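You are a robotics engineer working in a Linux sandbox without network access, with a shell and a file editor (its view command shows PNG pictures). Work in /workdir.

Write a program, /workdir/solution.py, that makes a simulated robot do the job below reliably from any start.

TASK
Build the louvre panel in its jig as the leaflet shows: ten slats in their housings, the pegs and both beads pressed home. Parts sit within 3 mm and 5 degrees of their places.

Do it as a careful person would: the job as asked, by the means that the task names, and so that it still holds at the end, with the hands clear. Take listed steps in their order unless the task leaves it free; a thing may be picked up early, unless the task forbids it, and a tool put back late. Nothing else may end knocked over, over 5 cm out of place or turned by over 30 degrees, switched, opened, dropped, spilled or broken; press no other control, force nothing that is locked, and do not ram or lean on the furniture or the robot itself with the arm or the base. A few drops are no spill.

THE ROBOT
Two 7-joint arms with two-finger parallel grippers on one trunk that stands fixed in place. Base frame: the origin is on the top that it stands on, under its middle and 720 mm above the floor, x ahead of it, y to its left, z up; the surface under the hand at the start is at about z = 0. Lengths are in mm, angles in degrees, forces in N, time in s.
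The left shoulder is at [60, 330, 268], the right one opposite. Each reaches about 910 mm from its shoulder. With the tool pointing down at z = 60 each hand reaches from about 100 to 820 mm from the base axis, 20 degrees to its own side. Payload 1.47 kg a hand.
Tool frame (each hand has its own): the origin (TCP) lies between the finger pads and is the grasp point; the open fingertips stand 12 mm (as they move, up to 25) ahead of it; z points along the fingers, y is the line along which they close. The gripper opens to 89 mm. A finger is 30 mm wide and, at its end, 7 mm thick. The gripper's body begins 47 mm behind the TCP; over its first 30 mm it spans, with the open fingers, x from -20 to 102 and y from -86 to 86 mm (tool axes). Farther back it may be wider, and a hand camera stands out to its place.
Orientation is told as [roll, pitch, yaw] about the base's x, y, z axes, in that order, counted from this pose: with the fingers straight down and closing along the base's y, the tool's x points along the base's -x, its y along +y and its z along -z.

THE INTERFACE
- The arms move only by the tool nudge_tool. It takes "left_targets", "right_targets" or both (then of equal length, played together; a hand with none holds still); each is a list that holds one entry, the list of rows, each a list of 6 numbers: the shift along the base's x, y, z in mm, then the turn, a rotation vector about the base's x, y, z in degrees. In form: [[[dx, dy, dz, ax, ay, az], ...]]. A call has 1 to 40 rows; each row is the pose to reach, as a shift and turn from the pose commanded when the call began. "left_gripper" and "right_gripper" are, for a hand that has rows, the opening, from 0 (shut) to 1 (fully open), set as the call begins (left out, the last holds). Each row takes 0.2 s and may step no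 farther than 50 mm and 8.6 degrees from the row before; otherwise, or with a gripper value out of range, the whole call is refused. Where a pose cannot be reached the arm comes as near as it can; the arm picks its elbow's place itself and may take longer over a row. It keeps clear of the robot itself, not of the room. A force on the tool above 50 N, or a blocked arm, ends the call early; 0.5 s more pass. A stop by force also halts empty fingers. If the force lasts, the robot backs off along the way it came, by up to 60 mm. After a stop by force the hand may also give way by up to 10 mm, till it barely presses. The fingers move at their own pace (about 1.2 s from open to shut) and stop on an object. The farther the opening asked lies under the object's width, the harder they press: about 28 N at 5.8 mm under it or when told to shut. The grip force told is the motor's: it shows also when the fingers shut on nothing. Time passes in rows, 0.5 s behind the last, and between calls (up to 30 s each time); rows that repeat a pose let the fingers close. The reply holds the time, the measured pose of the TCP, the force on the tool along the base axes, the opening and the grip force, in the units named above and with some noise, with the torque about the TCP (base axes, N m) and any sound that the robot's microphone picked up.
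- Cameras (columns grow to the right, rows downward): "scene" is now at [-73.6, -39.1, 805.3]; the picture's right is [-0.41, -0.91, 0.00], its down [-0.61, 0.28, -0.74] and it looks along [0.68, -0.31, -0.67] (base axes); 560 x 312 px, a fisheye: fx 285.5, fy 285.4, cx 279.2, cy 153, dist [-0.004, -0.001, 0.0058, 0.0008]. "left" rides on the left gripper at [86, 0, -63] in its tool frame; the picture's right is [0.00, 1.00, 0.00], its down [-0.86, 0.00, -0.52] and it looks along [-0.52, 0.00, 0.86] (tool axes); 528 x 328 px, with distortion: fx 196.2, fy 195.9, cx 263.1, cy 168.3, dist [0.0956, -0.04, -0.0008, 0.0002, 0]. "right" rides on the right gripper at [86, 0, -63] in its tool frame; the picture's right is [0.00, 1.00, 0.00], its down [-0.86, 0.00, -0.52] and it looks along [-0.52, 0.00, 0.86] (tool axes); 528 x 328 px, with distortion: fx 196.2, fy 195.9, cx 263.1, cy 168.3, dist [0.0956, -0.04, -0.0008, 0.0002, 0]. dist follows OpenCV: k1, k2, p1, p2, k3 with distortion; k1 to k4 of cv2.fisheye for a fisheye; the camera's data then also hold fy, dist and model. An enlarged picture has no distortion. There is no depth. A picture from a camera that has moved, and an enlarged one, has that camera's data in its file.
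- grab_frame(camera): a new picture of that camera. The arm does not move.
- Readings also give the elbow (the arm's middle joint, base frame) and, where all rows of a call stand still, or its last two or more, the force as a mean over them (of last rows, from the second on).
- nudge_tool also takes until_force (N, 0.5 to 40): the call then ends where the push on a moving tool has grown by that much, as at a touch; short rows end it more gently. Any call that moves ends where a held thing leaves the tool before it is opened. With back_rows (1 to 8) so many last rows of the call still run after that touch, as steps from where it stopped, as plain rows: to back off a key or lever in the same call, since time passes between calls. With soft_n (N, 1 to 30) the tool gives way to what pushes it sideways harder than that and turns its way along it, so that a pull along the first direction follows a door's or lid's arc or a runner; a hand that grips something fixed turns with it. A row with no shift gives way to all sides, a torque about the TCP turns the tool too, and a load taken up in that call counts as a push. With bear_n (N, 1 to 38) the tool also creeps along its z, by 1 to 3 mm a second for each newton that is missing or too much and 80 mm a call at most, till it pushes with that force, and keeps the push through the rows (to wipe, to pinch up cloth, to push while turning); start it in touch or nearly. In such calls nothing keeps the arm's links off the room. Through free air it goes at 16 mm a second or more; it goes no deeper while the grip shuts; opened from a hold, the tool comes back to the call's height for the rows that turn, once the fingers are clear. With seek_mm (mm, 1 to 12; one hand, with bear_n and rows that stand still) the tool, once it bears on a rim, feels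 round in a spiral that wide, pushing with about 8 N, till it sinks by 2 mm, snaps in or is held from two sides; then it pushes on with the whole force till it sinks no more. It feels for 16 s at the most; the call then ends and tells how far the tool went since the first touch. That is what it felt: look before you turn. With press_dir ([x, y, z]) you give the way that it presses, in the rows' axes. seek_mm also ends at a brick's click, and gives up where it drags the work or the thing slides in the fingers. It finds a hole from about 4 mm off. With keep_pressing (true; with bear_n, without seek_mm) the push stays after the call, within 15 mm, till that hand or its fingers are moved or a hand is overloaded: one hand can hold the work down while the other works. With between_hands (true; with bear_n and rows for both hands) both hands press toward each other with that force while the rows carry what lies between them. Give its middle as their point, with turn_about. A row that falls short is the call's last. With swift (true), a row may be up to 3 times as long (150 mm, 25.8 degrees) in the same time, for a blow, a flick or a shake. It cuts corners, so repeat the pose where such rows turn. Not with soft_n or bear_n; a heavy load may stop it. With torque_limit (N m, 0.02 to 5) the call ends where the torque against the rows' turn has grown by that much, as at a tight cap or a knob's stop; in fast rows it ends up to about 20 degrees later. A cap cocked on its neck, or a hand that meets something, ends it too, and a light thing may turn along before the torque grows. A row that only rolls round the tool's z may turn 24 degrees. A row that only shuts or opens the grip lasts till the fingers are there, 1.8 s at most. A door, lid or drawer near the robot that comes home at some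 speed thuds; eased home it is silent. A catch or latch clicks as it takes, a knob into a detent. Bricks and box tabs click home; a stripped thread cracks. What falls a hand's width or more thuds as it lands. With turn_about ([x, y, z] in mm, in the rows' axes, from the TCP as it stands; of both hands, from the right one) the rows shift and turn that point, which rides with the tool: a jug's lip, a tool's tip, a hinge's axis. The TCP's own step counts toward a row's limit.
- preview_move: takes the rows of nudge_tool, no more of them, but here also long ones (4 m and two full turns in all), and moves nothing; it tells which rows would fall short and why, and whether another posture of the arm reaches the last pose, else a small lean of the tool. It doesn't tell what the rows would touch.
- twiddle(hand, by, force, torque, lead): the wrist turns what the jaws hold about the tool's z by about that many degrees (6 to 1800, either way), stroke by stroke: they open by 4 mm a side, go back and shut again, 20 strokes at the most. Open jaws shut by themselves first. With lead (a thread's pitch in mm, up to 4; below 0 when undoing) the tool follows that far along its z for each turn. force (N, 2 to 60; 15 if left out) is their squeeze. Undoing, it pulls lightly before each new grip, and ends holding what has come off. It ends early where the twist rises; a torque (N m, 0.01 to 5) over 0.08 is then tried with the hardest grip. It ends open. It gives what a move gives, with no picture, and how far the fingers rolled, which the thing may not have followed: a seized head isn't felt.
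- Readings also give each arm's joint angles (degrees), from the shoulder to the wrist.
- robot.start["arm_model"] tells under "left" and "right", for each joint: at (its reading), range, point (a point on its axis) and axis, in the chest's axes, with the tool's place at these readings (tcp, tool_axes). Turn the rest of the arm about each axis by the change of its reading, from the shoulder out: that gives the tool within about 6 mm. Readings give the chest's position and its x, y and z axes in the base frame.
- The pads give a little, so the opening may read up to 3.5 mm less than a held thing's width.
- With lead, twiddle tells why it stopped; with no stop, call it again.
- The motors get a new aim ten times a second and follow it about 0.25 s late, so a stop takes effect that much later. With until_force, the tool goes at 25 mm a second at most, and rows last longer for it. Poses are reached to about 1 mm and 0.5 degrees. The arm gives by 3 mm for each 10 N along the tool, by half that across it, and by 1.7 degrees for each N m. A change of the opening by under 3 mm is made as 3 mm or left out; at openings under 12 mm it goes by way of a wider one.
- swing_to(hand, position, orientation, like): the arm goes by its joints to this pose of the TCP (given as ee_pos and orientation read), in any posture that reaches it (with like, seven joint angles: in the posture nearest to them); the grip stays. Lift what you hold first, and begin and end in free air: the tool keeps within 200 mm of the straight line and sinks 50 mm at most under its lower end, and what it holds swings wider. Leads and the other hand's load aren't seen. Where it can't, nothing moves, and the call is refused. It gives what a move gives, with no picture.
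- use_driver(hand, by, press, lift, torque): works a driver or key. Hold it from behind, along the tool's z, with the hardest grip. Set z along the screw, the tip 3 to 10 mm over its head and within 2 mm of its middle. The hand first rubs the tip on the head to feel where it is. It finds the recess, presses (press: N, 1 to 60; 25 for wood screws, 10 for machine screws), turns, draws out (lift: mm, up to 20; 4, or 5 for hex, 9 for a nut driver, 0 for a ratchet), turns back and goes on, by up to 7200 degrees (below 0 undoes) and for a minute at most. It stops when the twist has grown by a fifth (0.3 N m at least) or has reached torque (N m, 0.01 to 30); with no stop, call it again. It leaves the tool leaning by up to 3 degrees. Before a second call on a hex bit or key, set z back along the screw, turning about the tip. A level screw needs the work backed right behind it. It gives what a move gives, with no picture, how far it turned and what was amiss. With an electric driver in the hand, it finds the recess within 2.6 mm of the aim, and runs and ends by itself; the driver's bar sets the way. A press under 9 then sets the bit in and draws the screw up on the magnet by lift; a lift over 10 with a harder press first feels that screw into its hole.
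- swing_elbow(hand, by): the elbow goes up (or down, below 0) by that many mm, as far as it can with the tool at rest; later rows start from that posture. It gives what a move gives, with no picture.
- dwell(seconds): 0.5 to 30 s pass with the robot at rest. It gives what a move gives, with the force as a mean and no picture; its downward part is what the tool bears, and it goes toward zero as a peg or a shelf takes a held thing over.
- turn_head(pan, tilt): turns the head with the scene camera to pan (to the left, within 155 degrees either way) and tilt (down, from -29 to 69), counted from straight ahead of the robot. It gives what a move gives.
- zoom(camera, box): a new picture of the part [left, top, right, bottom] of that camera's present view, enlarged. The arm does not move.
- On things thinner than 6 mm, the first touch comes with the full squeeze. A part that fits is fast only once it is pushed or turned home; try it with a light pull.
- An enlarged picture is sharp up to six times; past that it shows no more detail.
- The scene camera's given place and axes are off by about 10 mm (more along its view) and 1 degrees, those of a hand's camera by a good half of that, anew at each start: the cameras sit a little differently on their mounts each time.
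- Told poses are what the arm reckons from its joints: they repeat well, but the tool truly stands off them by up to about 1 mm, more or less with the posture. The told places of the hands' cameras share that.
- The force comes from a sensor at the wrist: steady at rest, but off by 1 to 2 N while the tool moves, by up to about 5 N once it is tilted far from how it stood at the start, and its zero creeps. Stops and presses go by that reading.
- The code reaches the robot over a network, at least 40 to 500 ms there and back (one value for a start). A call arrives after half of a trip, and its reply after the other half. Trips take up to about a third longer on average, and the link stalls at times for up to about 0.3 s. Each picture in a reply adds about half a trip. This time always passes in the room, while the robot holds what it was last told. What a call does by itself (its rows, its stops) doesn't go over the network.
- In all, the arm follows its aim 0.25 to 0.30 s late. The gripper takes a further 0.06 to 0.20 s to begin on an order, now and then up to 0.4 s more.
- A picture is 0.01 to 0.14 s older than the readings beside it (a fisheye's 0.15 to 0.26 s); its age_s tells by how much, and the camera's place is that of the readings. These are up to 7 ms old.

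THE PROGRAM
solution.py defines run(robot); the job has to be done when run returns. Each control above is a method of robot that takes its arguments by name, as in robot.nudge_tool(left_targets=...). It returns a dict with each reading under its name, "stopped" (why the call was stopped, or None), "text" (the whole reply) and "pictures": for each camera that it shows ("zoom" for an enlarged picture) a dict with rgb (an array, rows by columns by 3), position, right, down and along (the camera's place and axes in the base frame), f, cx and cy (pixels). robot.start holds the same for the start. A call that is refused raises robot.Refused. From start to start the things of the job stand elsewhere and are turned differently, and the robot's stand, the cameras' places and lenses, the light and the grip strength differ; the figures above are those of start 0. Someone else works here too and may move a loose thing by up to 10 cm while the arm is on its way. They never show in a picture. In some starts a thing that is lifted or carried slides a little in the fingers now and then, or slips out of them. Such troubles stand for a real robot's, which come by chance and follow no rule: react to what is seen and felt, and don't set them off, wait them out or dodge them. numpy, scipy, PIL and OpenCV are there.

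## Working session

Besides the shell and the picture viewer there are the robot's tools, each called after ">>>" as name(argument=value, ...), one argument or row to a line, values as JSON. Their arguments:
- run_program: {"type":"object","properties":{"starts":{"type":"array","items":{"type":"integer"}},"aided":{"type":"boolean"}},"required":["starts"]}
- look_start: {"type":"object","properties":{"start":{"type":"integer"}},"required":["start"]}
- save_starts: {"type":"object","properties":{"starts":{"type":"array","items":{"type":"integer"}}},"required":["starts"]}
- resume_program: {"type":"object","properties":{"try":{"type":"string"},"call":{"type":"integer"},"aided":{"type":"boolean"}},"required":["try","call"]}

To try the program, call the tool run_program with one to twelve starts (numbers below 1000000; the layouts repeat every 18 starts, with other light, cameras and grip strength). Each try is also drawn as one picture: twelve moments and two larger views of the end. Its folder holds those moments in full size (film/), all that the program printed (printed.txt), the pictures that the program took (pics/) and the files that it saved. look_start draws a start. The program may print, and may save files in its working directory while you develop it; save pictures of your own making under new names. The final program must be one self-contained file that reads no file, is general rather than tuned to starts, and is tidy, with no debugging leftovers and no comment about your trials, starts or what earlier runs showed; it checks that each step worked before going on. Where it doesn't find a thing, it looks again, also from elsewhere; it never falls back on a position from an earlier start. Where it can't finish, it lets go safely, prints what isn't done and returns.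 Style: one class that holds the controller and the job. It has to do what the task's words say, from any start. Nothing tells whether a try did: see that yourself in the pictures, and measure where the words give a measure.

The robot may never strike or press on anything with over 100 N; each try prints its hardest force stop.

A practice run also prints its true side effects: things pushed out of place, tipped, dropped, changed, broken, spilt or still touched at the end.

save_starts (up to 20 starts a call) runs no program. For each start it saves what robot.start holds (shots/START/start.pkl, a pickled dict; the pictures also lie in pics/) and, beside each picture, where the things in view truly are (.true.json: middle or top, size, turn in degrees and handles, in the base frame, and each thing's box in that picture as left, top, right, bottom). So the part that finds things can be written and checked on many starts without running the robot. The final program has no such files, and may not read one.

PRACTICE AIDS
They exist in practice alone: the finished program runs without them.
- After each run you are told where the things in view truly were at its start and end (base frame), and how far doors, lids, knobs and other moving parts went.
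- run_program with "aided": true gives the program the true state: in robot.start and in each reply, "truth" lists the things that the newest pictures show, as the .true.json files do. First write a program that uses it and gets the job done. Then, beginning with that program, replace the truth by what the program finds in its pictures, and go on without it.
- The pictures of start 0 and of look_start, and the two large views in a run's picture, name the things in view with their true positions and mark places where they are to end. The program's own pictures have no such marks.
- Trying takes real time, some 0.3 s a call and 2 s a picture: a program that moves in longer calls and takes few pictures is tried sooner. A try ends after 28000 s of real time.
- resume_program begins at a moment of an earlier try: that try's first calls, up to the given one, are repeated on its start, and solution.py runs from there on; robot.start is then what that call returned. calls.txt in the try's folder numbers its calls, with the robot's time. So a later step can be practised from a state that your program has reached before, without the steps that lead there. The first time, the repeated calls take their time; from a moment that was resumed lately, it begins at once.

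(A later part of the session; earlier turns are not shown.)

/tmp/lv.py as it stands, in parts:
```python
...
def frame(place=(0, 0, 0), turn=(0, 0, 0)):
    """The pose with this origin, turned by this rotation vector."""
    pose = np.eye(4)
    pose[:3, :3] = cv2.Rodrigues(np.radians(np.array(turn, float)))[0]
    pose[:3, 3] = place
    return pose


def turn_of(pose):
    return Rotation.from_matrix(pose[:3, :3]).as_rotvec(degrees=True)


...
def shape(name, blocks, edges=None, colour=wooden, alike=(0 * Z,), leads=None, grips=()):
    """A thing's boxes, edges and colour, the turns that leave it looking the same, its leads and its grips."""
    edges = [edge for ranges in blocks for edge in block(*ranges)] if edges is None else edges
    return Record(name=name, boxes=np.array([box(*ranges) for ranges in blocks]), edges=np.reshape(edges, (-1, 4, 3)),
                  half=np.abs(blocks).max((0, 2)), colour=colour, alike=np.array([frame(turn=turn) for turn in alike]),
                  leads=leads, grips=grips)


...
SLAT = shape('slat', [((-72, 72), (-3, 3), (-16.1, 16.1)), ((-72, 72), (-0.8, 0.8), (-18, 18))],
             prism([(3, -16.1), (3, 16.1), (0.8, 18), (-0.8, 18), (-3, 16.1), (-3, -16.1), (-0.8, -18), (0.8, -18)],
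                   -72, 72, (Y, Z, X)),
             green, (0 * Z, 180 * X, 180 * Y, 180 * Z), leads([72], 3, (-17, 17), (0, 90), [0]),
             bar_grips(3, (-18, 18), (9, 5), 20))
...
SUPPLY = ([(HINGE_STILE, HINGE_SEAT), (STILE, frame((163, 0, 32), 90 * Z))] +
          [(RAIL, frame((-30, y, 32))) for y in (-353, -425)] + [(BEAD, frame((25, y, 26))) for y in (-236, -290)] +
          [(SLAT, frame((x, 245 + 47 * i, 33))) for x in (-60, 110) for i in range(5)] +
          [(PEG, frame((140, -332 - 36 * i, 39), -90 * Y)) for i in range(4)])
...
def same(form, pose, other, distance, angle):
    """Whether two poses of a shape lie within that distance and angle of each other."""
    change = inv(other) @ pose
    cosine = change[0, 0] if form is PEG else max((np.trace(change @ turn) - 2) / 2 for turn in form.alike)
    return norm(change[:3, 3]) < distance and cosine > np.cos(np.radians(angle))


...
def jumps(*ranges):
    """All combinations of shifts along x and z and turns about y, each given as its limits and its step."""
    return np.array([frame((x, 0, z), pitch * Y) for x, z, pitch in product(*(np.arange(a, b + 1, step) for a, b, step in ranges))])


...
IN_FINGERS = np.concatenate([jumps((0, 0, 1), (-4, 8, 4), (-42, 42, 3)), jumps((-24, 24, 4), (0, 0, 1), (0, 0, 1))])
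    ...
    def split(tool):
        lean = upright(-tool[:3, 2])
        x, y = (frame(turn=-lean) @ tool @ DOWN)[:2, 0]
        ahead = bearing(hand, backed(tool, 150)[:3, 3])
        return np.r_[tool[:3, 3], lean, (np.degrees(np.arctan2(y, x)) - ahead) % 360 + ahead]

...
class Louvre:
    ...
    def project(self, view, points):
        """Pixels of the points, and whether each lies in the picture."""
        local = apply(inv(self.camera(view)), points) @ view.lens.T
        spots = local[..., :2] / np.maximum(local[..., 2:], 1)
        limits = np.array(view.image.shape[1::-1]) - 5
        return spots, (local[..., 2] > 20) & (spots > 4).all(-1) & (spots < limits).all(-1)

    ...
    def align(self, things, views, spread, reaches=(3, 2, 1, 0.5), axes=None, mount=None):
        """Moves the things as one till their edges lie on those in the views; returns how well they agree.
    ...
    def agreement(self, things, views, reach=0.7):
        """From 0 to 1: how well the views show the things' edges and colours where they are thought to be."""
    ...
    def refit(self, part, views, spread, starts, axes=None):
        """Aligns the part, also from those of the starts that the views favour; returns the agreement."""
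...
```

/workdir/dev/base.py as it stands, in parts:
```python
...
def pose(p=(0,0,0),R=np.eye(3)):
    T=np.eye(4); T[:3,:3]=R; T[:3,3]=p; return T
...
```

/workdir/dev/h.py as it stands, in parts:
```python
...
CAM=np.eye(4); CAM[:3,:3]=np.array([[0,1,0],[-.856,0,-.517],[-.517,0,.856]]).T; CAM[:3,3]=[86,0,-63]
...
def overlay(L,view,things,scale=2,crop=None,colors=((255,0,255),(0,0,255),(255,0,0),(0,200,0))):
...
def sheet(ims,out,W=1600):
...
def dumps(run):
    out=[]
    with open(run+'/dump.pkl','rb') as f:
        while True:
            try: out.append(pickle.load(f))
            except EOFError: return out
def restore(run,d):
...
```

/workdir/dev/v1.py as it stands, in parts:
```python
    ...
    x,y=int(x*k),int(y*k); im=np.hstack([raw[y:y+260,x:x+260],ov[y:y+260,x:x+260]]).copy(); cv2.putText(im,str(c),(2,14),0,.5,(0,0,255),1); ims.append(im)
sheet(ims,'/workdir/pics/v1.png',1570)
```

```bash
cd /workdir && awk '/> fill slat 8/{c++} c==1' runs/033_start50/log.txt | grep -v -E 'frame 0|held \[|search|^ *\. #[0-9]+ . +\[' | cut -c1-190 | head -120
```

```text
> fill slat 8 t=1642
 > pick left grip [  0.    0.   34.1   0.    0.  180. ] w6 o24 of slat@[435.1 254.5  35.    0.4  -0.   -0.3] t=1642
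  refit 0.63 last 0.63 slat@[436.7 255.   35.    0.4  -0.    0.7] err [-0.3 -1.   2. ] yaw 90.0 tilt 0 #814
  refit 0.68 last 0.67 slat@[436.8 255.2  35.    0.5  -0.    0.5] err [-0.2 -0.8  2. ] yaw 90.0 tilt 0 #817
  . #819 l {'until_force': 4} [436.6, 255.0, 69.0] F [-0.2, -0.7, 0.3] T [0.09, -0.03, -0.03] w 24.1 J [-132, -1, 143, 146, 0, 34, 12]  
 > insert slat 8 t=1661
  DROP slat@[478.6 -78.2 105.  -32.7   0.2   0.4]
  !! insert the slat slipped out of the fingers
 > find slat@None t=1667
  refit 0.68 last 0.71 slat@[ 481.1  -86.3   51.6   -0.9 -126.7 -125.7] err [-0.9  0.7  0.6] yaw 0.0 tilt 90 #841
 plan slat@[ 481.1  -86.3   51.6   -0.9 -126.7 -125.7] 9.9s 
      left [ 20.   18.5  -0.  -90.   -0.   -0. ] w36 
      right [-20.   -0.  -34.1 180.    0.    0. ] w6
 > pick left grip [ 20.   18.5  -0.  -90.   -0.   -0. ] w36 o54 of slat@[ 481.1  -86.3   51.6   -0.9 -126.7 -125.7] t=1705
  refit 0.46 last 0.46 slat@[ 480.2  -88.7   51.6   -0.6 -126.6 -125.6] err [-1.8 -1.7  0.6] yaw 0.0 tilt 90 #845
  refit 0.47 last 0.46 slat@[ 480.3  -88.7   51.6   -0.5 -126.5 -125.5] err [-1.7 -1.7  0.6] yaw 0.0 tilt 90 #848
  . #850 l {'until_force': 4} [461.1, -89.0, 68.3] F [-0.2, -0.6, 0.6] T [0.08, -0.03, -0.03] w 53.9 J [-108, -36, 150, 99, 24, 52, 32]  
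 plan slat@[ 479.9  -88.8  100.4   -0.3 -126.4 -125.5] 0.4s 
      left [ 20.   17.6  -0.  -90.   -0.   -0. ] w36 
      right [-20.   -0.  -34.1 180.    0.    0. ] w6
 > hand_over right grip [-20.   -0.  -34.1 180.    0.    0. ] w6 o20 of slat@[ 479.9  -88.8  100.4   -0.3 -126.4 -125.5] t=1739
   refit 0.55 last 0.55 slat@[ 542.7   85.8  122.5   24.5 -156.3  -67.9] err [-0.3 -1.2  0.5] yaw 108.0 tilt 48 #855
  refit 0.69 last 0.69 slat@[ 542.8   86.9  122.1   24.9 -156.   -68.5] err [-0.2 -0.1  0.1] yaw 108.0 tilt 48 #858
  . #860 r {'until_force': 4} [570.4, 69.7, 144.8] F [-0.6, 0.9, 1.2] T [-0.17, -0.12, -0.07] w 19.7 J [2, 41, 31, 90, 35, 53, -14]  
   refit 0.70 last 0.69 slat@[ 543.3   86.1  122.7   25.7 -155.7  -68.4] err [ 0.3 -0.9  0.7] yaw 108.0 tilt 48 #866
 > insert slat 8 t=1770
   refit 0.52 last 0.56 slat@[ 498.1 -203.7   76.7  -44.8   -0.2    0.9] err [ 3.1 -2.7 -3.3] yaw 91.0 tilt 45 #870
   refit 0.61 last 0.69 slat@[ 497.  -212.3   66.1  -44.7    0.3    0.4] err [ 3.  -2.3 -3.9] yaw 90.0 tilt 45 #873
  . #875 r {'until_force': 5} [514.0, -197.4, 82.2] F [0.3, 0.7, -0.8] T [-0.16, 0.02, -0.08] w 6.1 J [33, 31, 0, 105, -37, 76, 53] row 12 (right hand): TOUCH; the commanded pose now lies on
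   refit 0.58 last 0.58 slat@[ 493.7 -221.7   59.7  -45.7    3.8   -3. ] err [0.7 1.3 3.7] yaw 90.0 tilt 49 #879
  height 37.3 False yaw -3
 > pick right grip [  0.    0.   34.1   0.    0.  180. ] w6 o24 of slat@[ 493.7 -221.7   59.7  -45.7    3.8   -3. ] t=1792
  refit 0.63 last 0.63 slat@[ 494.9 -219.3   59.6  -45.8    3.4   -2.1] err [1.9 3.7 3.6] yaw 90.0 tilt 49 #881
  refit 0.58 last 0.50 slat@[ 494.8 -218.4   59.6  -45.8    3.2   -1.6] err [1.8 4.6 3.6] yaw 90.0 tilt 49 #883
  . #885 r {'until_force': 4} [497.0, -194.3, 83.2] F [0.2, 0.6, -0.7] T [-0.14, 0.02, -0.08] w 23.5 J [32, 31, 2, 105, -36, 80, 54]  
  !! pick the fingers missed the slat
 > find slat@None t=1810
  refit 0.69 last 0.64 slat@[ 493.8 -233.3   46.8   25.5   68.7  157.3] err [-0.2  0.7 -0.2] yaw 91.0 tilt 50 #900
 > pick right grip [ 0.   0.  34.1  0.   0.   0. ] w6 o12 of slat@[ 493.8 -233.3   46.8   25.5   68.7  157.3] t=1838
  refit 0.54 last 0.54 slat@[ 495.2 -232.3   46.7   25.4   68.7  157.4] err [ 1.2  1.7 -0.3] yaw 91.0 tilt 50 #902
  refit 0.65 last 0.69 slat@[ 495.5 -232.4   46.8   25.5   68.7  157.3] err [ 1.5  1.6 -0.2] yaw 91.0 tilt 50 #904
  . #906 r {'until_force': 4} [506.8, -207.3, 70.6] F [0.1, 0.5, -0.3] T [-0.12, 0.06, -0.1] w 12.5 J [42, 43, -16, 90, -19, 89, 41] row 15 (right hand): TOUCH; the commanded pose now lies o
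 > insert slat 8 t=1858
   refit 0.48 last 0.43 slat@[ 497.8 -204.7   74.2  -44.9    5.6   -1.7] err [ 2.8 -2.7 -4.8] yaw 91.0 tilt 48 #913
   refit 0.56 last 0.55 slat@[ 498.1 -213.5   65.2  -45.3   -0.7    0.3] err [ 5.1 -3.5 -5.8] yaw 89.0 tilt 48 #916
  . #918 r {'until_force': 5} [490.4, -195.8, 84.1] F [-0.1, 0.5, -0.1] T [-0.22, 0.08, -0.08] w 6.4 J [50, 26, -16, 116, -36, 68, 54] row 13 (right hand): TOUCH; the commanded pose now lies
   refit 0.32 last 0.32 slat@[ 498.5 -224.5   54.6  -45.9    4.6   -1.5] err [ 7.5  0.5 -1.4] yaw 92.0 tilt 50 #922
  !! insert the slat is not in its place
 > find slat@None t=1877
  refit 0.67 last 0.62 slat@[ 490.4 -224.5   56.3    9.3   75.4  161.7] err [-0.6  0.5  0.3] yaw 92.0 tilt 50 #934
 plan slat@[ 490.4 -224.5   56.3    9.3   75.4  161.7] 7.7s 
      right [-20.   18.5  -0.  -90.   -0.   -0. ] w36 
      left [20.   0.  34.1  0.   0.   0. ] w6
 > pick right grip [-20.   18.5  -0.  -90.   -0.   -0. ] w36 o54 of slat@[ 490.4 -224.5   56.3    9.3   75.4  161.7] t=1904
  refit 0.52 last 0.52 slat@[ 490.  -224.7   56.2    9.6   75.2  161.4] err [-1.   0.3  0.2] yaw 92.0 tilt 50 #936
  refit 0.56 last 0.57 slat@[ 490.5 -225.2   56.3    9.6   75.2  161.5] err [-0.5 -0.2  0.3] yaw 92.0 tilt 50 #938
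  . #940 r {'until_force': 4} [510.8, -238.1, 68.4] F [-0.6, 0.4, 0.8] T [-0.1, -0.08, -0.07] w 53.9 J [16, 20, -21, 126, 58, 59, -41]  
 plan slat@[ 495.7 -186.8   88.4    9.9   75.4  161.2] 0.4s 
      right [-20.   18.5  -0.  -90.   -0.   -0. ] w36 
      left [20.   0.  34.1  0.   0.   0. ] w6
 > hand_over left grip [20.   0.  34.1  0.   0.   0. ] w6 o20 of slat@[ 495.7 -186.8   88.4    9.9   75.4  161.2] t=1929
   refit 0.65 last 0.61 slat@[ 549.7   -6.8  122.2   10.   -65.  -149.2] err [ 0.7 -0.8  1.2] yaw 108.0 tilt 47 #945
  refit 0.57 last 0.57 slat@[ 547.9   -6.7  121.9   10.4  -65.4 -149.8] err [-1.1 -0.7  0.9] yaw 108.0 tilt 47 #948
  . #950 l {'until_force': 4} [521.4, 10.8, 145.0] F [-0.2, -2.0, 1.6] T [0.37, 0.07, 0.06] w 19.7 J [-39, 33, 74, 132, 40, 4, 0]  
   refit 0.57 last 0.64 slat@[ 550.1   -7.1  121.9   11.3  -65.7 -149.2] err [ 1.1 -1.1  0.9] yaw 108.0 tilt 47 #956
 > insert slat 8 t=1959
   refit 0.56 last 0.48 slat@[ 499.2 -200.1   78.5  -45.1    0.5    0.9] err [ 1.2 -2.1 -0.5] yaw 91.0 tilt 45 #960
   refit 0.69 last 0.65 slat@[ 497.8 -215.8   65.4  -45.3    0.1    0.8] err [ 1.8 -1.8 -0.6] yaw 90.0 tilt 45 #963
  DROP slat@[ 495.5 -214.5   66.   -45.2    0.     0.7]
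  !! insert the slat slipped out of the fingers
 > find slat@None t=1972
  refit 0.63 last 0.74 slat@[ 495.5 -203.1   52.5    0.9 -128.5 -125.3] err [-0.5  0.9  0.5] yaw -28.0 tilt 90 #978
 plan slat@[ 495.5 -203.1   52.5    0.9 -128.5 -125.3] 7.5s 
      right [-20.   22.5  -0.  -90.   -0.   -0. ] w36 
      left [20.   0.  34.1  0.   0.   0. ] w6
 > pick right grip [-20.   22.5  -0.  -90.   -0.   -0. ] w36 o54 of slat@[ 495.5 -203.1   52.5    0.9 -128.5 -125.3] t=2004
  refit 0.54 last 0.54 slat@[ 496.  -203.2   52.4    1.  -128.5 -125.4] err [0.  0.8 0.4] yaw -28.0 tilt 90 #980
  refit 0.53 last 0.49 slat@[ 495.9 -203.1   52.5    1.  -128.5 -125.4] err [-0.1  0.9  0.5] yaw -28.0 tilt 90 #982
  . #984 r {'until_force': 4} [516.0, -201.8, 74.6] F [-0.4, 0.0, 0.3] T [0.01, -0.08, -0.02] w 53.6 J [11, 14, 5, 126, -4, 40, 18]  
 plan slat@[ 495.9 -203.3  102.     1.2 -128.7 -125.4] 0.4s 
      right [-20.   22.6  -0.  -90.   -0.   -0. ] w36 
      left [20.   0.  34.1  0.   0.   0. ] w6
 > hand_over left grip [20.   0.  34.1  0.   0.   0. ] w6 o20 of slat@[ 495.9 -203.3  102.     1.2 -128.7 -125.4] t=2028
   refit 0.62 last 0.58 slat@[ 547.2   -5.6  121.7    9.2  -64.2 -149.5] err [ 0.2 -0.6  1.7] yaw 109.0 tilt 45 #989
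  refit 0.58 last 0.58 slat@[ 545.8   -5.8  121.2    9.9  -64.5 -150.2] err [-1.2 -0.8  1.2] yaw 109.0 tilt 45 #992
  . #994 l {'until_force': 4} [519.1, 11.4, 144.5] F [-0.4, -1.5, 1.7] T [0.34, 0.06, 0.05] w 20.0 J [-18, 17, 50, 128, 73, 19, -22]  
   refit 0.56 last 0.61 slat@[ 548.1   -5.3  121.5   11.3  -64.1 -150. ] err [ 1.1 -0.3  0.5] yaw 108.0 tilt 45 #1000
 > insert slat 8 t=2058
   refit 0.52 last 0.45 slat@[ 498.1 -200.9   78.4  -44.9    0.3    0.8] err [ 1.1 -1.9 -0.6] yaw 91.0 tilt 44 #1004
   refit 0.56 last 0.64 slat@[ 497.5 -214.4   66.5  -45.    -0.7    0.6] err [ 0.5 -1.4  1.5] yaw 91.0 tilt 44 #1007
  . #1009 l {'until_force': 5} [476.0, -207.8, 73.2] F [0.0, -4.2, 2.9] T [0.22, -0.09, -0.13] w 6.1 J [18, 45, 37, 102, 45, 12, -3] row 14 (left hand): TOUCH; the commanded pose now lies on
   refit 0.60 last 0.60 slat@[ 495.1 -249.6   32.2  -45.3   -0.2    0.5] err [-1.9 -1.6 -0.8] yaw 90.0 tilt 46 #1013
  height -0.0 True yaw 1
> fill slat 9 t=2080
 plan slat@[ 442.8  188.6   31.5    0.9 -127.2 -126.6] 12.6s 
      left [ 20.   18.5  -0.  -90.   -0.   -0. ] w36 
      right [-20.   -0.  -34.1 180.    0.    0. ] w6
 > pick left grip [ 20.   18.5  -0.  -90.   -0.   -0. ] w36 o54 of slat@[ 442.8  188.6   31.5    0.9 -127.2 -126.6] t=2080
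  refit 0.52 last 0.52 slat@[ 442.5  188.8   31.5    1.  -127.1 -126.6] err [-0.5 -1.2  1.5] yaw -151.0 tilt 90 #1015
  refit 0.51 last 0.48 slat@[ 442.7  188.8   31.5    1.  -127.1 -126.6] err [-0.3 -1.2  1.5] yaw -151.0 tilt 90 #1017
  . #1019 l {'until_force': 4} [422.5, 188.2, 50.1] F [-0.4, -0.3, 0.2] T [0.03, -0.03, -0.03] w 53.9 J [25, 5, -3, 146, 1, 30, 21]  
 plan slat@[ 442.7  188.5   81.4    0.9 -127.1 -126.7] 0.5s 
      left [ 20.   18.7  -0.  -90.   -0.   -0. ] w36 
      right [-20.   -0.  -34.1 180.    0.    0. ] w6
 > hand_over right grip [-20.   -0.  -34.1 180.    0.    0. ] w6 o20 of slat@[ 442.7  188.5   81.4    0.9 -127.1 -126.7] t=2109
   refit 0.57 last 0.60 slat@[ 544.    84.8  121.3   24.3 -156.9  -67.4] err [ 0.  -1.2  0.3] yaw -73.0 tilt 133 #1024
  refit 0.69 last 0.69 slat@[ 544.3   86.3  121.    24.2 -157.3  -67.3] err [0.3 0.3 1. ] yaw -73.0 tilt 133 #1027
  . #1029 r {'until_force': 4} [571.5, 68.9, 144.8] F [-0.2, 0.3, 1.6] T [-0.17, -0.11, -0.06] w 20.0 J [10, 38, 20, 89, 42, 56, -18]  
   refit 0.72 last 0.69 slat@[ 544.5   85.4  121.8   24.8 -156.4  -67.3] err [ 0.5 -0.6  0.8] yaw -73.0 tilt 133 #1035
 > insert slat 9 t=2139
   refit 0.46 last 0.48 slat@[ 498.4 -234.9   74.   -44.9   -2.9    1.8] err [ 3.4 -5.9 -6. ] yaw -90.0 tilt 135 #1039
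   refit 0.59 last 0.64 slat@[ 500.3 -238.3   68.7  -44.8    3.    -0.8] err [ 4.3 -3.3 -4.3] yaw -90.0 tilt 135 #1042
  . #1044 r {'until_force': 5} [513.7, -223.4, 84.1] F [0.7, 0.1, -0.2] T [-0.05, 0.04, -0.13] w 6.1 J [39, 28, -10, 110, -36, 71, 50] row 11 (right hand): TOUCH; the commanded pose now lies
   refit 0.51 last 0.51 slat@[ 494.3 -247.1   60.7  -46.1    3.1   -2.3] err [0.3 1.9 2.7] yaw -90.0 tilt 130 #1048
  height 39.9 False yaw -2
 > pick right grip [  0.    0.   34.1   0.    0.  180. ] w6 o24 of slat@[ 494.3 -247.1   60.7  -46.1    3.1   -2.3] t=2161
  refit 0.63 last 0.63 slat@[ 496.7 -244.8   60.7  -46.1    2.9   -1.9] err [2.7 4.2 2.7] yaw -90.0 tilt 130 #1050
  refit 0.67 last 0.63 slat@[ 495.6 -244.9   60.5  -46.1    2.7   -1.4] err [1.6 4.1 2.5] yaw -90.0 tilt 130 #1052
  . #1054 r {'until_force': 4} [497.5, -220.0, 84.2] F [0.6, 0.4, -0.3] T [-0.09, 0.05, -0.14] w 23.5 J [37, 28, -6, 109, -35, 75, 51]  
 > insert slat 9 t=2177
```

```bash
cd /workdir && grep -h "went since" runs/0[23][0-9]*/log.txt | grep "w 1[23]\." | sed 's/.*first touch: //' | tr -d "[]'" | awk -F, '{d=sqrt($1*$1+$2*$2); printf "%.1f/%.0f ", d, $3}'; echo; grep -n -B6 -A10 '#870' runs/033_start50/log.txt | cut -c1-170;  grep -E ' l .*J \[' runs/033_start50/log.txt | sed -E 's/.*(#[0-9]+) .*(\[[0-9., -]+\]) F.*J (\[[^]]*\]).*/\1 \2 \3/' | awk 'NR%3==0' | head -40
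```

```text
0.7/-4 3.0/-7 0.1/-5 1.3/-5 0.5/-4 0.4/-6 0.1/-6 0.3/-6 0.5/-6 0.3/-6 0.1/-6 0.8/-6 0.4/-6 0.9/-7 0.4/-6 1.0/-5 0.8/-5 0.6/-6 0.5/-7 0.5/-6 0.1/-7 0.5/-5 0.6/-6 3.0/-9 1.7/-10 0.5/-6 0.3/-6 2.5/-10 0.2/-6 1.9/-7 1.3/-6 1.0/-7 0.2/-6 0.2/-7 0.2/-6 0.1/-6 0.5/-6 0.4/-6 0.5/-6 1.0/-6 0.3/-7 0.8/-6 0.5/-6 2.3/-6 0.4/-6 0.2/-5 1.1/-4 3.4/-3 1.0/-4 1.3/-4 0.4/-6 1.5/-6 0.6/-5 0.5/-6 1.7/-7 0.7/-5 1.2/-1 1.3/-4 1.8/-4 0.2/-7 0.4/-6 2.7/-18 2.5/-18 4.6/-18 0.1/-5 0.4/-6 0.5/-6 0.3/-6 0.7/-20 0.9/-4 2.2/-2 2.6/-5 0.8/-6 0.4/-6 0.9/-6 2.9/-10 0.5/-7 1.0/-6 0.1/-6 5.6/-23 0.7/-4 2.8/-3 0.6/-4 1.6/-4 0.9/-7 0.7/-6 1.5/-5 0.4/-7 0.6/-6 0.9/-7 0.2/-5 0.4/-6 0.4/-7 1.0/-6 0.4/-6 0.2/-7 0.4/-5 2.8/-10 0.4/-6 0.4/-6 0.1/-6 1.6/-6 0.4/-7 0.1/-5 0.3/-7 0.7/-6 0.3/-5 0.7/-6 1.1/-7 1.4/-7 0.7/-5 0.9/-7 1.3/-7 1.2/-11 0.5/-6 1.4/-7 0.9/-7 1.6/-6 0.7/-9 0.1/-6 0.6/-6 0.9/-6 0.8/-6 0.2/-6 0.1/-6 0.2/-6 0.3/-6 0.6/-6 0.5/-7 0.2/-6 1.0/-8 0.5/-5 4.5/-18 0.7/-6 0.2/-6 1.0/-6 0.1/-6 
493-  refit 0.69 last 0.69 slat@[ 542.8   86.9  122.1   24.9 -156.   -68.5] err [-0.2 -0.1  0.1] yaw 108.0 tilt 48 #858
494-  . #860 r {'until_force': 4} [570.4, 69.7, 144.8] F [-0.6, 0.9, 1.2] T [-0.17, -0.12, -0.07] w 19.7 J [2, 41, 31, 90, 35, 53, -14]  
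495-  . #861 r  [570.6, 69.7, 144.7] F [-0.5, 0.9, 1.2] T [-0.18, -0.11, -0.1] w 6.1 J [2, 42, 31, 89, 34, 54, -14]  
496-   refit 0.70 last 0.69 slat@[ 543.3   86.1  122.7   25.7 -155.7  -68.4] err [ 0.3 -0.9  0.7] yaw 108.0 tilt 48 #866
497-   held [ -20.2   -0.2  -34.1 -180.    -0.1   -0. ]
498- > insert slat 8 t=1770
499:   refit 0.52 last 0.56 slat@[ 498.1 -203.7   76.7  -44.8   -0.2    0.9] err [ 3.1 -2.7 -3.3] yaw 91.0 tilt 45 #870
500-   held [ 17.6  -0.5  38.6   0.4   0.1 179.7]
501-  frame 0.59 [496.13, -174.68, 0.11]
502-   refit 0.61 last 0.69 slat@[ 497.  -212.3   66.1  -44.7    0.3    0.4] err [ 3.  -2.3 -3.9] yaw 90.0 tilt 45 #873
503-   held [ 16.8  -0.5  38.7   0.4   0.1 179.6]
504-  frame 0.61 [496.29, -174.82, 0.1]
505-  . #875 r {'until_force': 5} [514.0, -197.4, 82.2] F [0.3, 0.7, -0.8] T [-0.16, 0.02, -0.08] w 6.1 J [33, 31, 0, 105, -37, 76, 53] row 12 (right hand): TOUCH; the co
506-   frame 0.72 [496.32, -175.24, 0.11]
507-   refit 0.58 last 0.58 slat@[ 493.7 -221.7   59.7  -45.7    3.8   -3. ] err [0.7 1.3 3.7] yaw 90.0 tilt 49 #879
508-  height 37.3 False yaw -3
509- > pick right grip [  0.    0.   34.1   0.    0.  180. ] w6 o24 of slat@[ 493.7 -221.7   59.7  -45.7    3.8   -3. ] t=1792
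#423 [656.2, 16.2, 88.9] [42, 52, -24, 66, 21, 66, 108]
#426 [656.0, 16.6, 95.2] [42, 51, -24, 66, 20, 66, 108]
#495 [437.2, 66.9, 69.9] [-113, -15, 148, 130, 12, 38, 26]
#507 [490.9, 0.5, 87.0] [-124, -24, 148, 123, 84, 51, -38]
#512 [492.7, -1.5, 85.9] [-123, -25, 146, 122, 85, 53, -38]
#516 [493.9, -1.7, 84.8] [-122, -25, 145, 122, 85, 53, -38]
#532 [606.5, 66.3, 68.8] [-131, -41, 151, 92, 23, 54, 12]
#556 [436.7, 113.6, 69.7] [-103, -13, 133, 136, 16, 36, 19]
#580 [606.5, 112.7, 68.8] [-133, -38, 150, 97, 22, 52, 8]
#663 [515.7, -103.6, 65.8] [-119, -38, 150, 107, 91, 49, -31]
#687 [494.8, -132.4, 65.1] [-114, -38, 149, 107, 93, 47, -29]
#737 [569.4, -67.2, 144.8] [-132, -41, 148, 87, 72, 75, -29]
#765 [436.8, 208.0, 69.5] [-118, -4, 137, 144, 5, 34, 14]
#796 [606.3, 208.0, 68.5] [-139, -33, 147, 106, 23, 48, -2]
#820 [436.6, 254.9, 69.1] [-132, -1, 144, 146, 0, 34, 12]
#947 [514.0, 39.4, 171.9] [-53, 28, 83, 136, 42, 10, 0]
#951 [521.5, 11.1, 144.9] [-40, 34, 74, 132, 40, 4, 0]
#961 [475.5, -189.3, 91.7] [7, 45, 47, 108, 28, 8, 10]
#994 [519.1, 11.4, 144.5] [-18, 17, 50, 128, 73, 19, -22]
#1019 [422.5, 188.2, 50.1] [25, 5, -3, 146, 1, 30, 21]
#1127 [463.0, -39.2, 252.1] [-49, -41, 85, 148, -21, -33, -83]
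#1131 [494.7, -58.7, 235.5] [-62, -43, 95, 141, -20, -35, -82]
#1139 [480.3, -203.0, 104.2] [-127, -62, 145, 65, -94, -59, 172]
#1146 [474.9, -241.0, 68.7] [-126, -70, 144, 55, -92, -55, 176]
#1149 [474.0, -214.5, 124.8] [-118, -72, 117, 46, -90, -70, 176]
#1164 [566.2, 254.5, 113.3] [-150, -52, 138, 72, -146, -70, 167]
#1169 [566.7, 254.2, 68.2] [-145, -58, 128, 76, -134, -68, 159]
#1172 [461.4, -208.4, 126.2] [-120, -61, 136, 66, -92, -62, 176]
#1177 [452.3, -245.9, 91.8] [-120, -65, 141, 62, -89, -57, 175]
#1182 [451.2, -249.9, 90.8] [-121, -66, 141, 61, -89, -57, 175]
#1185 [450.3, -251.7, 88.0] [-120, -67, 140, 60, -88, -58, 175]
#1188 [451.0, -251.3, 87.8] [-122, -66, 144, 60, -92, -56, 176]
#1191 [451.9, -251.5, 89.3] [-120, -67, 139, 60, -87, -58, 176]
#1194 [452.5, -250.5, 89.6] [-120, -67, 139, 60, -88, -58, 175]
#1197 [451.4, -253.2, 87.6] [-120, -67, 140, 60, -88, -57, 175]
#1200 [452.9, -251.8, 86.6] [-122, -66, 144, 59, -91, -56, 176]
#1203 [451.8, -252.3, 87.7] [-121, -66, 142, 60, -90, -56, 175]
#1206 [454.4, -231.2, 105.6] [-120, -62, 140, 66, -90, -59, 173]
#1213 [453.7, -243.8, 93.1] [-121, -66, 141, 62, -89, -58, 175]
#1216 [453.2, -224.3, 113.3] [-119, -61, 139, 69, -89, -60, 172]
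```

```bash
cd /workdir && grep -c swing_elbow runs/03[13]*/calls.txt; grep swing_elbow runs/033_start50/calls.txt | head -20 | tr '\n' ';'; echo; for r in runs/03[13]*; do echo -n "$(basename $r) "; grep -oE ' [lr] .* J \[[^]]*\]' $r/log.txt | sed -E 's/^ (.).*J \[([^]]*)\]/\1,\2/' | awk -F, '{a=($4<0?-$4:$4); if(a>m[$1])m[$1]=a; if($7<n[$1]||!($1 in n))n[$1]=$7} END{print "maxJ3 l",m["l"],"r",m["r"],"minJ6",n["l"],n["r"]}'; done; cd dev; cat > p3.py <<'E'
from h import *
run=sys.argv[1]; D=dumps(run); ims=[]
for c in map(int,sys.argv[2:]):
    d=next(d for d in D if d['call']==c); L,p,vs=restore(run,d); p.pose=d['pose']
    for v in vs:
        s=L.project(v,p.pose[:3,3])[0].astype(int); r=130 if v.camera!='scene' else 110; k=260/r/1.4
        x,y=np.clip(s-r,0,np.array(v.image.shape[1::-1])-2*r)
        raw=cv2.resize(v.image.clip(0,255).astype(np.uint8),None,fx=k,fy=k,interpolation=cv2.INTER_CUBIC); ov=overlay(L,v,[p],k)
        x,y,n=int(x*k),int(y*k),int(2*r*k); im=np.hstack([raw[y:y+n,x:x+n],ov[y:y+n,x:x+n]]).copy(); cv2.putText(im,str(c),(2,14),0,.5,(0,0,255),1); ims.append(im)
sheet(ims,'/workdir/pics/v1.png',1570)
E
python3 p3.py ../runs/033_start50 870 1039
```

```text
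runs/031_start20/calls.txt:6
runs/031_start21/calls.txt:59
runs/031_start24/calls.txt:10
runs/031_start25/calls.txt:19
runs/031_start26/calls.txt:16
runs/031_start27/calls.txt:14
runs/031_start31/calls.txt:10
runs/031_start32/calls.txt:12
runs/033_start37/calls.txt:29
runs/033_start40/calls.txt:23
runs/033_start41/calls.txt:89
runs/033_start42/calls.txt:546
runs/033_start46/calls.txt:9
runs/033_start50/calls.txt:60
19 47.7 s swing_elbow;22 52.8 s swing_elbow;31 69.1 s swing_elbow;277 571.8 s swing_elbow;293 607.7 s swing_elbow;301 621.8 s swing_elbow;322 663.7 s swing_elbow;489 1006.3 s swing_elbow;492 1010.2 s swing_elbow;522 1064.3 s swing_elbow;525 1070.4 s swing_elbow;528 1073.7 s swing_elbow;546 1105.4 s swing_elbow;549 1111.3 s swing_elbow;552 1114.6 s swing_elbow;570 1147.8 s swing_elbow;573 1153.7 s swing_elbow;576 1157.2 s swing_elbow;592 1184.6 s swing_elbow;594 1190.4 s swing_elbow;
031_start20 maxJ3 l 26 r 34 minJ6  
031_start21 maxJ3 l  30 r 52 minJ6  
031_start24 maxJ3 l 38 r 37 minJ6  
031_start25 maxJ3 l  49 r 58 minJ6  
031_start26 maxJ3 l 36 r 34 minJ6  
031_start27 maxJ3 l 36 r 40 minJ6  
031_start31 maxJ3 l 39 r  27 minJ6  
031_start32 maxJ3 l  36 r  55 minJ6  
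033_start37 maxJ3 l  r 35 minJ6  
033_start40 maxJ3 l  50 r 71 minJ6  
033_start41 maxJ3 l  r  47 minJ6  
033_start42 maxJ3 l  r 35 minJ6  
033_start46 maxJ3 l  62 r  32 minJ6  
033_start50 maxJ3 l  157 r 42 minJ6  -83 
```

View /workdir/pics/v1.png

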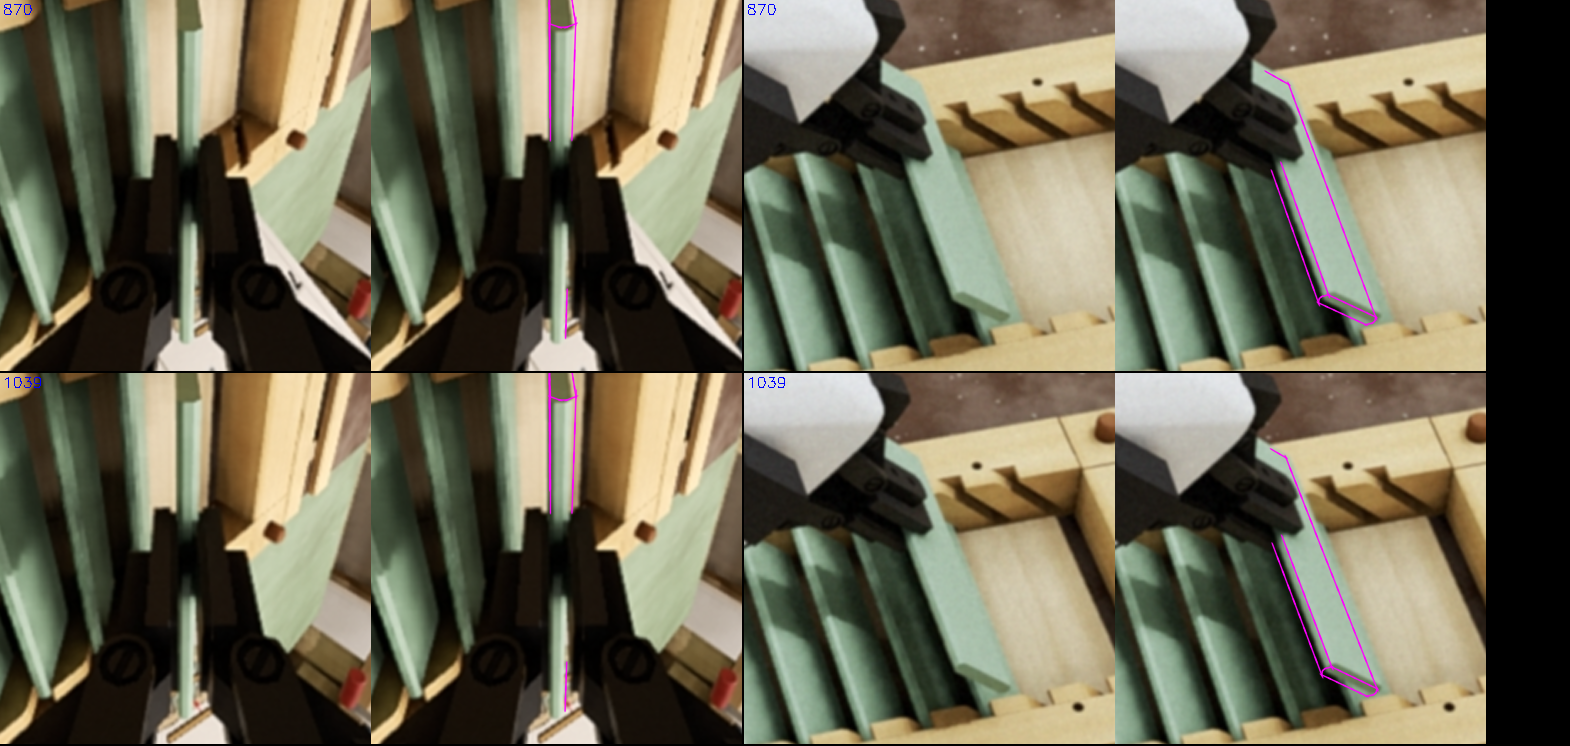

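```bash
cd /workdir/dev; grep -E "^ *(head|mount)" ../runs/033_start50/log.txt | cut -c1-150; cat > p4.py <<'E'
from h import *
for run in sys.argv[1:]:
  D=[d for d in dumps(run) if d['held'] and any(v[0]=='scene' for v in d['views'])]
  for d in D[::max(1,len(D)//7)]:
    L,p,vs=restore(run,d); p.pose=d['pose']; v=[v for v in vs if v.camera=='scene']
    group=[L.jig]+[q for q in L.parts if q.seat]
    a0=L.agreement(group,v); m0=L.mount['scene'].copy(); b0=L.agreement([p],v)
    pt=p.pose[:3,3]; s0=L.project(v[0],pt)[0]
    t=time.time(); a1=L.align(group,v,(0,)*6,(3,2,1,0.7),mount='scene'); t=time.time()-t
    print(run[-11:],d['call'],p.shape.name,vs[0].camera,pt.round(),'frame %.2f -> %.2f'%(a0,a1),'px',L.project(v[0],pt)[0]-s0,'load %.2f -> %.2f'%(b0,L.agreement([p],v)),'%.1fs'%t)
E
python3 p4.py ../runs/033_start50 ../runs/031_start25 ../runs/033_start40
```

```text
mount True [-2.7 -1.6 -4.  -0.2  0.4  0.4] jig [ 496.6 -176.1   -0.    -0.     0.     0.1] cast [4.6 1.9]
mount True [ -2.8   3.8 -10.7   0.4   0.   -0.4] jig [ 495.3 -177.9   -0.    -0.     0.     0.4] cast [-1.4 -0.4]
head [-1.8  0.7 17.5 -0.1  0.1 -0.3] [3.  3.3] 3.1s
033_start50 59 closing stile right [ 660. -176.   83.] frame 0.37 -> 0.64 px [ 0.16 -1.74] load 0.53 -> 0.33 0.0s
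033_start50 537 slat left [495. -35.  80.] frame 0.41 -> 0.78 px [-1.36 -2.6 ] load 0.12 -> 0.23 0.1s
033_start50 661 slat left [ 495. -104.   66.] frame 0.51 -> 0.71 px [ 0.37 -2.24] load 0.30 -> 0.67 0.1s
033_start50 855 slat left [543.  86. 122.] frame 0.49 -> 0.67 px [ 0.18 -4.25] load 0.47 -> 0.26 0.1s
033_start50 963 slat left [ 495. -215.   66.] frame 0.46 -> 0.69 px [ 0.16 -2.85] load 0.22 -> 0.65 0.1s
033_start50 1060 slat right [ 497. -227.   80.] frame 0.22 -> 0.68 px [ 3.07 -1.79] load 0.15 -> 0.20 0.1s
033_start50 1209 slat left [ 495. -257.   80.] frame 0.35 -> 0.69 px [ 0.84 -2.76] load 0.23 -> 0.35 0.1s
033_start50 1341 slat left [ 494. -271.   65.] frame 0.38 -> 0.71 px [ 0.36 -2.91] load 0.59 -> 0.25 0.1s
031_start25 60 closing stile right [ 660. -126.   83.] frame 0.52 -> 0.71 px [2.1  0.02] load 0.67 -> 0.61 0.0s
031_start25 91 rail right [496.  43.  61.] frame 0.65 -> 0.79 px [ 1.24 -0.27] load 0.40 -> 0.62 0.0s
031_start25 264 slat left [497.  33.  66.] frame 0.36 -> 0.78 px [ 3.96 -0.29] load 0.23 -> 0.37 0.1s
031_start25 356 slat right [546. -86. 122.] frame 0.31 -> 0.69 px [ 4.06 -0.32] load 0.49 -> 0.18 0.1s
031_start25 395 slat left [497. -50.  66.] frame 0.37 -> 0.74 px [ 3.47 -0.6 ] load 0.31 -> 0.20 0.1s
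031_start25 476 slat left [ 497. -122.   80.] frame 0.43 -> 0.69 px [ 1.79 -0.  ] load 0.23 -> 0.44 0.1s
031_start25 571 slat right [544.  85. 122.] frame 0.36 -> 0.64 px [ 1.69 -1.21] load 0.71 -> 0.26 0.1s
031_start25 624 bead right [ 559. -361.   78.] frame 0.51 -> 0.76 px [ 0.8  -0.97] load 0.50 -> 0.50 0.1s
031_start25 658 bead right [ 420. -126.   68.] frame 0.50 -> 0.56 px [ 0.39 -0.92] load 0.37 -> 0.59 0.2s
033_start40 61 closing stile right [ 660. -226.   82.] frame 0.63 -> 0.68 px [0.72 0.12] load 0.45 -> 0.50 0.0s
033_start40 92 rail right [497. -57.  62.] frame 0.56 -> 0.77 px [ 0.3  -0.55] load 0.35 -> 0.66 0.1s
033_start40 292 slat left [498. -69.  66.] frame 0.73 -> 0.82 px [ 0.49 -0.48] load 0.69 -> 0.65 0.1s
033_start40 354 slat left [499. -97.  66.] frame 0.67 -> 0.79 px [0.66 0.02] load 0.63 -> 0.57 0.1s
033_start40 430 slat left [547. -84. 121.] frame 0.69 -> 0.72 px [ 0.66 -0.18] load 0.62 -> 0.66 0.1s
033_start40 528 slat right [ 498. -194.   81.] frame 0.64 -> 0.70 px [-0.19 -0.76] load 0.42 -> 0.43 0.1s
033_start40 590 slat right [ 498. -235.   66.] frame 0.47 -> 0.64 px [ 0.48 -0.91] load 0.59 -> 0.58 0.1s
033_start40 651 slat left [ 498. -264.   66.] frame 0.61 -> 0.72 px [ 0.74 -0.57] load 0.35 -> 0.42 0.1s
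```

```bash
cd /workdir/dev; cat > p5.py <<'E'
from h import *
for run in sorted(sum((glob.glob('../runs/'+a) for a in sys.argv[1:]),[])):
  D=[d for d in dumps(run) if d['held'] and d['name']=='refit' and d['truth']]
  out=[]
  for d in D:
    form=SUPPLY[d['part']][0]; P=d['pose']
    ts=[t for t in d['truth'] if form.name.split()[-1] in t['name']]
    if not ts: continue
    t=min(ts,key=lambda t:norm(np.array(t['centre'])-P[:3,3])); e=np.array(t['centre'])-P[:3,3]
    if norm(e)<20 and norm(e)>3.2: out.append('#%d %s %s own-axes err %s tilt %s yaw %s'%(d['call'],d['views'][0][0][0],form.name,(e@P[:3,:3]).round(),t.get('tilt'),t.get('yaw')))
  print(run[8:],len(D)); [print('   ',o) for o in out[:14]]
E
python3 p5.py '029*' '031*' '033*'
```

```text
029_start0 50
029_start1 47
029_start12 47
029_start16 53
029_start4 50
    #522 r bead own-axes err [ 3.  0. -2.] tilt 1 yaw -90.0
031_start20 47
031_start21 50
    #446 l slat own-axes err [-1.  0. -4.] tilt 44 yaw 90.0
031_start24 49
031_start25 55
    #325 l slat own-axes err [ 0.  0. -6.] tilt 44 yaw 90.0
    #458 l slat own-axes err [-0. -1.  3.] tilt 48 yaw 90.0
    #575 r slat own-axes err [ 0.  0. -4.] tilt 135 yaw -89.0
031_start26 47
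031_start27 47
    #80 r rail own-axes err [ 0. -0. -4.] tilt 0 yaw 90.0
031_start31 51
    #302 l slat own-axes err [ 1.  0. -4.] tilt 45 yaw 90.0
    #482 l slat own-axes err [ 6. -0. -1.] tilt 45 yaw 89.0
031_start32 50
033_start37 19
033_start40 58
    #644 l slat own-axes err [-3. -0.  1.] tilt 47 yaw 108.0
    #651 l slat own-axes err [-3.  1. -1.] tilt 45 yaw 90.0
033_start41 20
033_start42 16
033_start46 16
033_start50 94
    #873 r slat own-axes err [-3. -1.  5.] tilt 45 yaw 90.0
    #913 r slat own-axes err [-2. -1. -3.] tilt 48 yaw 91.0
    #916 r slat own-axes err [-4. -2.  6.] tilt 48 yaw 89.0
    #1042 r slat own-axes err [-2. -0.  8.] tilt 135 yaw -90.0
    #1060 r slat own-axes err [-2. -1. -5.] tilt 133 yaw -89.0
    #1063 r slat own-axes err [-3. -2. -5.] tilt 132 yaw -90.0
    #1099 r slat own-axes err [-2. -0. -7.] tilt 134 yaw -90.0
    #1141 l slat own-axes err [4. 1. 0.] tilt 133 yaw 90.0
    #1338 l slat own-axes err [3. 0. 3.] tilt 45 yaw 89.0
```

```bash
cd /workdir/dev; cat > p6.py <<'E'
from h import *
from multiprocessing import Pool
import collections
cv2.setNumThreads(1)
def old(L,part,views,above,pads):
    form=part.shape; before=part.pose; borne=L.agreement([part],above)
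    L.refit(part,views+above,(2,0.3,1.5,0.3,4,0.3),pads@IN_FINGERS@inv(pads)@before,pads)
    if L.agreement([part],above)<borne+0.08 or same(form,part.pose,before,3,2.5): part.pose=before
    return L.align([part],views,(1.5 if form is SLAT else .2,.3,0,.3,0,.3),(1.5,.7),pads)
SWINGS=jumps((0,0,1),(0,0,1),(-42,42,3))
SLIDES=np.concatenate([jumps((0,0,1),(-3,9,3),(0,0,1)),jumps((-24,24,4),(0,0,1),(0,0,1))])
def new(L,part,views,above,pads):
    form=part.shape; before=part.pose
    plain=L.align([part],above,(2,2,2,0,0,0),(3,1.5,.7))
    part.pose=before
    score=L.refit(part,above,(2,2,2,0,4,0),pads@SWINGS@inv(pads)@before,pads)
    swing=turn_of(inv(pads)@part.pose@inv(before)@pads)[1]
    part.pose=pads@frame(turn=swing*Y*(score>plain+0.08 and abs(swing)>2.5))@inv(pads)@before
    before=part.pose
    loose=1.5 if form is SLAT else .2
    plain=L.align([part],views,(loose,.3,0,.3,0,.3),(1.5,.7),pads); kept=part.pose
    part.pose=before
    score=L.refit(part,views,(2,.3,2,.3,0,.3),pads@SLIDES@inv(pads)@before,pads)
    if score<plain+GAIN or same(form,part.pose,kept,2.5,5): part.pose,score=kept,plain
    return score
GAIN=0.06
def job(run):
    out=[]
    for d in dumps(run):
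        if not(d['held'] and d['name']=='refit' and d['truth'] and any(v[0]=='scene' for v in d['views'])): continue
        form=SUPPLY[d['part']][0]; P=d['pose']
        ts=[t for t in d['truth'] if form.name.split()[-1] in t['name']]
        if not ts: continue
        t=min(ts,key=lambda t:norm(np.array(t['centre'])-P[:3,3])); c=np.array(t['centre'])
        if norm(c-P[:3,3])>15 or form is SLAT and d['call']%3: continue
        L,p,vs=restore(run,d); views=[v for v in vs if v.camera!='scene']; above=[v for v in vs if v.camera=='scene']
        tool=views[0].told@inv(CAM); pads=tool@frame(18*Z)
        for name,pert in (('none',np.eye(4)),('slide',frame(-5*Z)),('swing',frame(turn=10*Y))):
            for f in (old,new):
                p.pose=pads@pert@inv(pads)@P; s=f(L,p,views,above,pads)
                e=(p.pose[:3,3]-c)@tool[:3,:3]; a=turn_of(inv(pads)@p.pose@inv(P)@pads)[1]
                out.append((form.name,name,f.__name__,e[0],e[2],a,s,run[8:],d['call']))
    return out
if __name__=='__main__':
    runs=sorted(sum((glob.glob('../runs/'+a) for a in sys.argv[1:]),[]))
    R=sum(Pool(os.cpu_count()).map(job,runs,1),[]); pickle.dump(R,open('/tmp/p6.pkl','wb'))
    G=collections.defaultdict(list)
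    for r in R: G[r[:3]].append(r[3:7])
    for k in sorted(G):
        a=abs(np.array(G[k])); print('%-14s %-6s %s n=%d'%(*k,len(a)),'x>2: %d  z>3: %d  pitch>3: %d  rms'%((a[:,0]>2).sum(),(a[:,1]>3).sum(),(a[:,2]>3).sum()),np.sqrt((a[:,:3]**2).mean(0)),'min score %.2f'%a[:,3].min())
E
nproc; time OMP_NUM_THREADS=1 OPENBLAS_NUM_THREADS=1 python3 p6.py '031*' '033*' '029*'
```

```text
2
bead           none   new n=38 x>2: 3  z>3: 0  pitch>3: 0  rms [1.22 0.98 0.  ] min score 0.49
bead           none   old n=38 x>2: 2  z>3: 1  pitch>3: 0  rms [1.15 1.16 0.16] min score 0.43
bead           slide  new n=38 x>2: 5  z>3: 10  pitch>3: 0  rms [4.35 3.32 0.  ] min score 0.36
bead           slide  old n=38 x>2: 5  z>3: 7  pitch>3: 0  rms [1.49 2.21 0.6 ] min score 0.45
bead           swing  new n=38 x>2: 5  z>3: 0  pitch>3: 0  rms [2.62 0.98 0.52] min score 0.48
bead           swing  old n=38 x>2: 5  z>3: 4  pitch>3: 0  rms [1.53 1.71 0.59] min score 0.44
closing stile  none   new n=59 x>2: 0  z>3: 0  pitch>3: 0  rms [0.78 0.64 0.  ] min score 0.46
closing stile  none   old n=59 x>2: 0  z>3: 0  pitch>3: 0  rms [0.78 0.64 0.  ] min score 0.46
closing stile  slide  new n=59 x>2: 0  z>3: 0  pitch>3: 0  rms [0.79 0.5  0.  ] min score 0.66
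closing stile  slide  old n=59 x>2: 0  z>3: 0  pitch>3: 0  rms [0.78 0.76 0.23] min score 0.50
closing stile  swing  new n=59 x>2: 1  z>3: 0  pitch>3: 0  rms [0.78 0.61 0.23] min score 0.46
closing stile  swing  old n=59 x>2: 0  z>3: 0  pitch>3: 0  rms [0.8  0.75 0.23] min score 0.49
rail           none   new n=115 x>2: 0  z>3: 0  pitch>3: 0  rms [0.62 0.61 0.  ] min score 0.48
rail           none   old n=115 x>2: 0  z>3: 0  pitch>3: 0  rms [0.64 0.68 0.04] min score 0.36
rail           slide  new n=115 x>2: 0  z>3: 0  pitch>3: 1  rms [0.67 0.71 0.29] min score 0.38
rail           slide  old n=115 x>2: 5  z>3: 14  pitch>3: 0  rms [0.9  1.75 0.48] min score 0.20
rail           swing  new n=115 x>2: 7  z>3: 6  pitch>3: 5  rms [1.07 2.31 2.2 ] min score 0.24
rail           swing  old n=115 x>2: 4  z>3: 1  pitch>3: 2  rms [0.88 1.   1.45] min score 0.09
slat           none   new n=126 x>2: 37  z>3: 2  pitch>3: 0  rms [4.89 1.31 0.  ] min score 0.43
slat           none   old n=126 x>2: 6  z>3: 2  pitch>3: 0  rms [1.04 1.   0.14] min score 0.35
slat           slide  new n=126 x>2: 50  z>3: 112  pitch>3: 0  rms [4.61 4.72 0.  ] min score 0.39
slat           slide  old n=126 x>2: 3  z>3: 7  pitch>3: 0  rms [0.97 1.45 0.57] min score 0.37
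slat           swing  new n=126 x>2: 37  z>3: 3  pitch>3: 1  rms [4.75 1.27 1.07] min score 0.36
slat           swing  old n=126 x>2: 6  z>3: 5  pitch>3: 2  rms [1.05 1.4  1.13] min score 0.35
real	6m46.329s
user	12m24.199s
sys	0m0.809s
```

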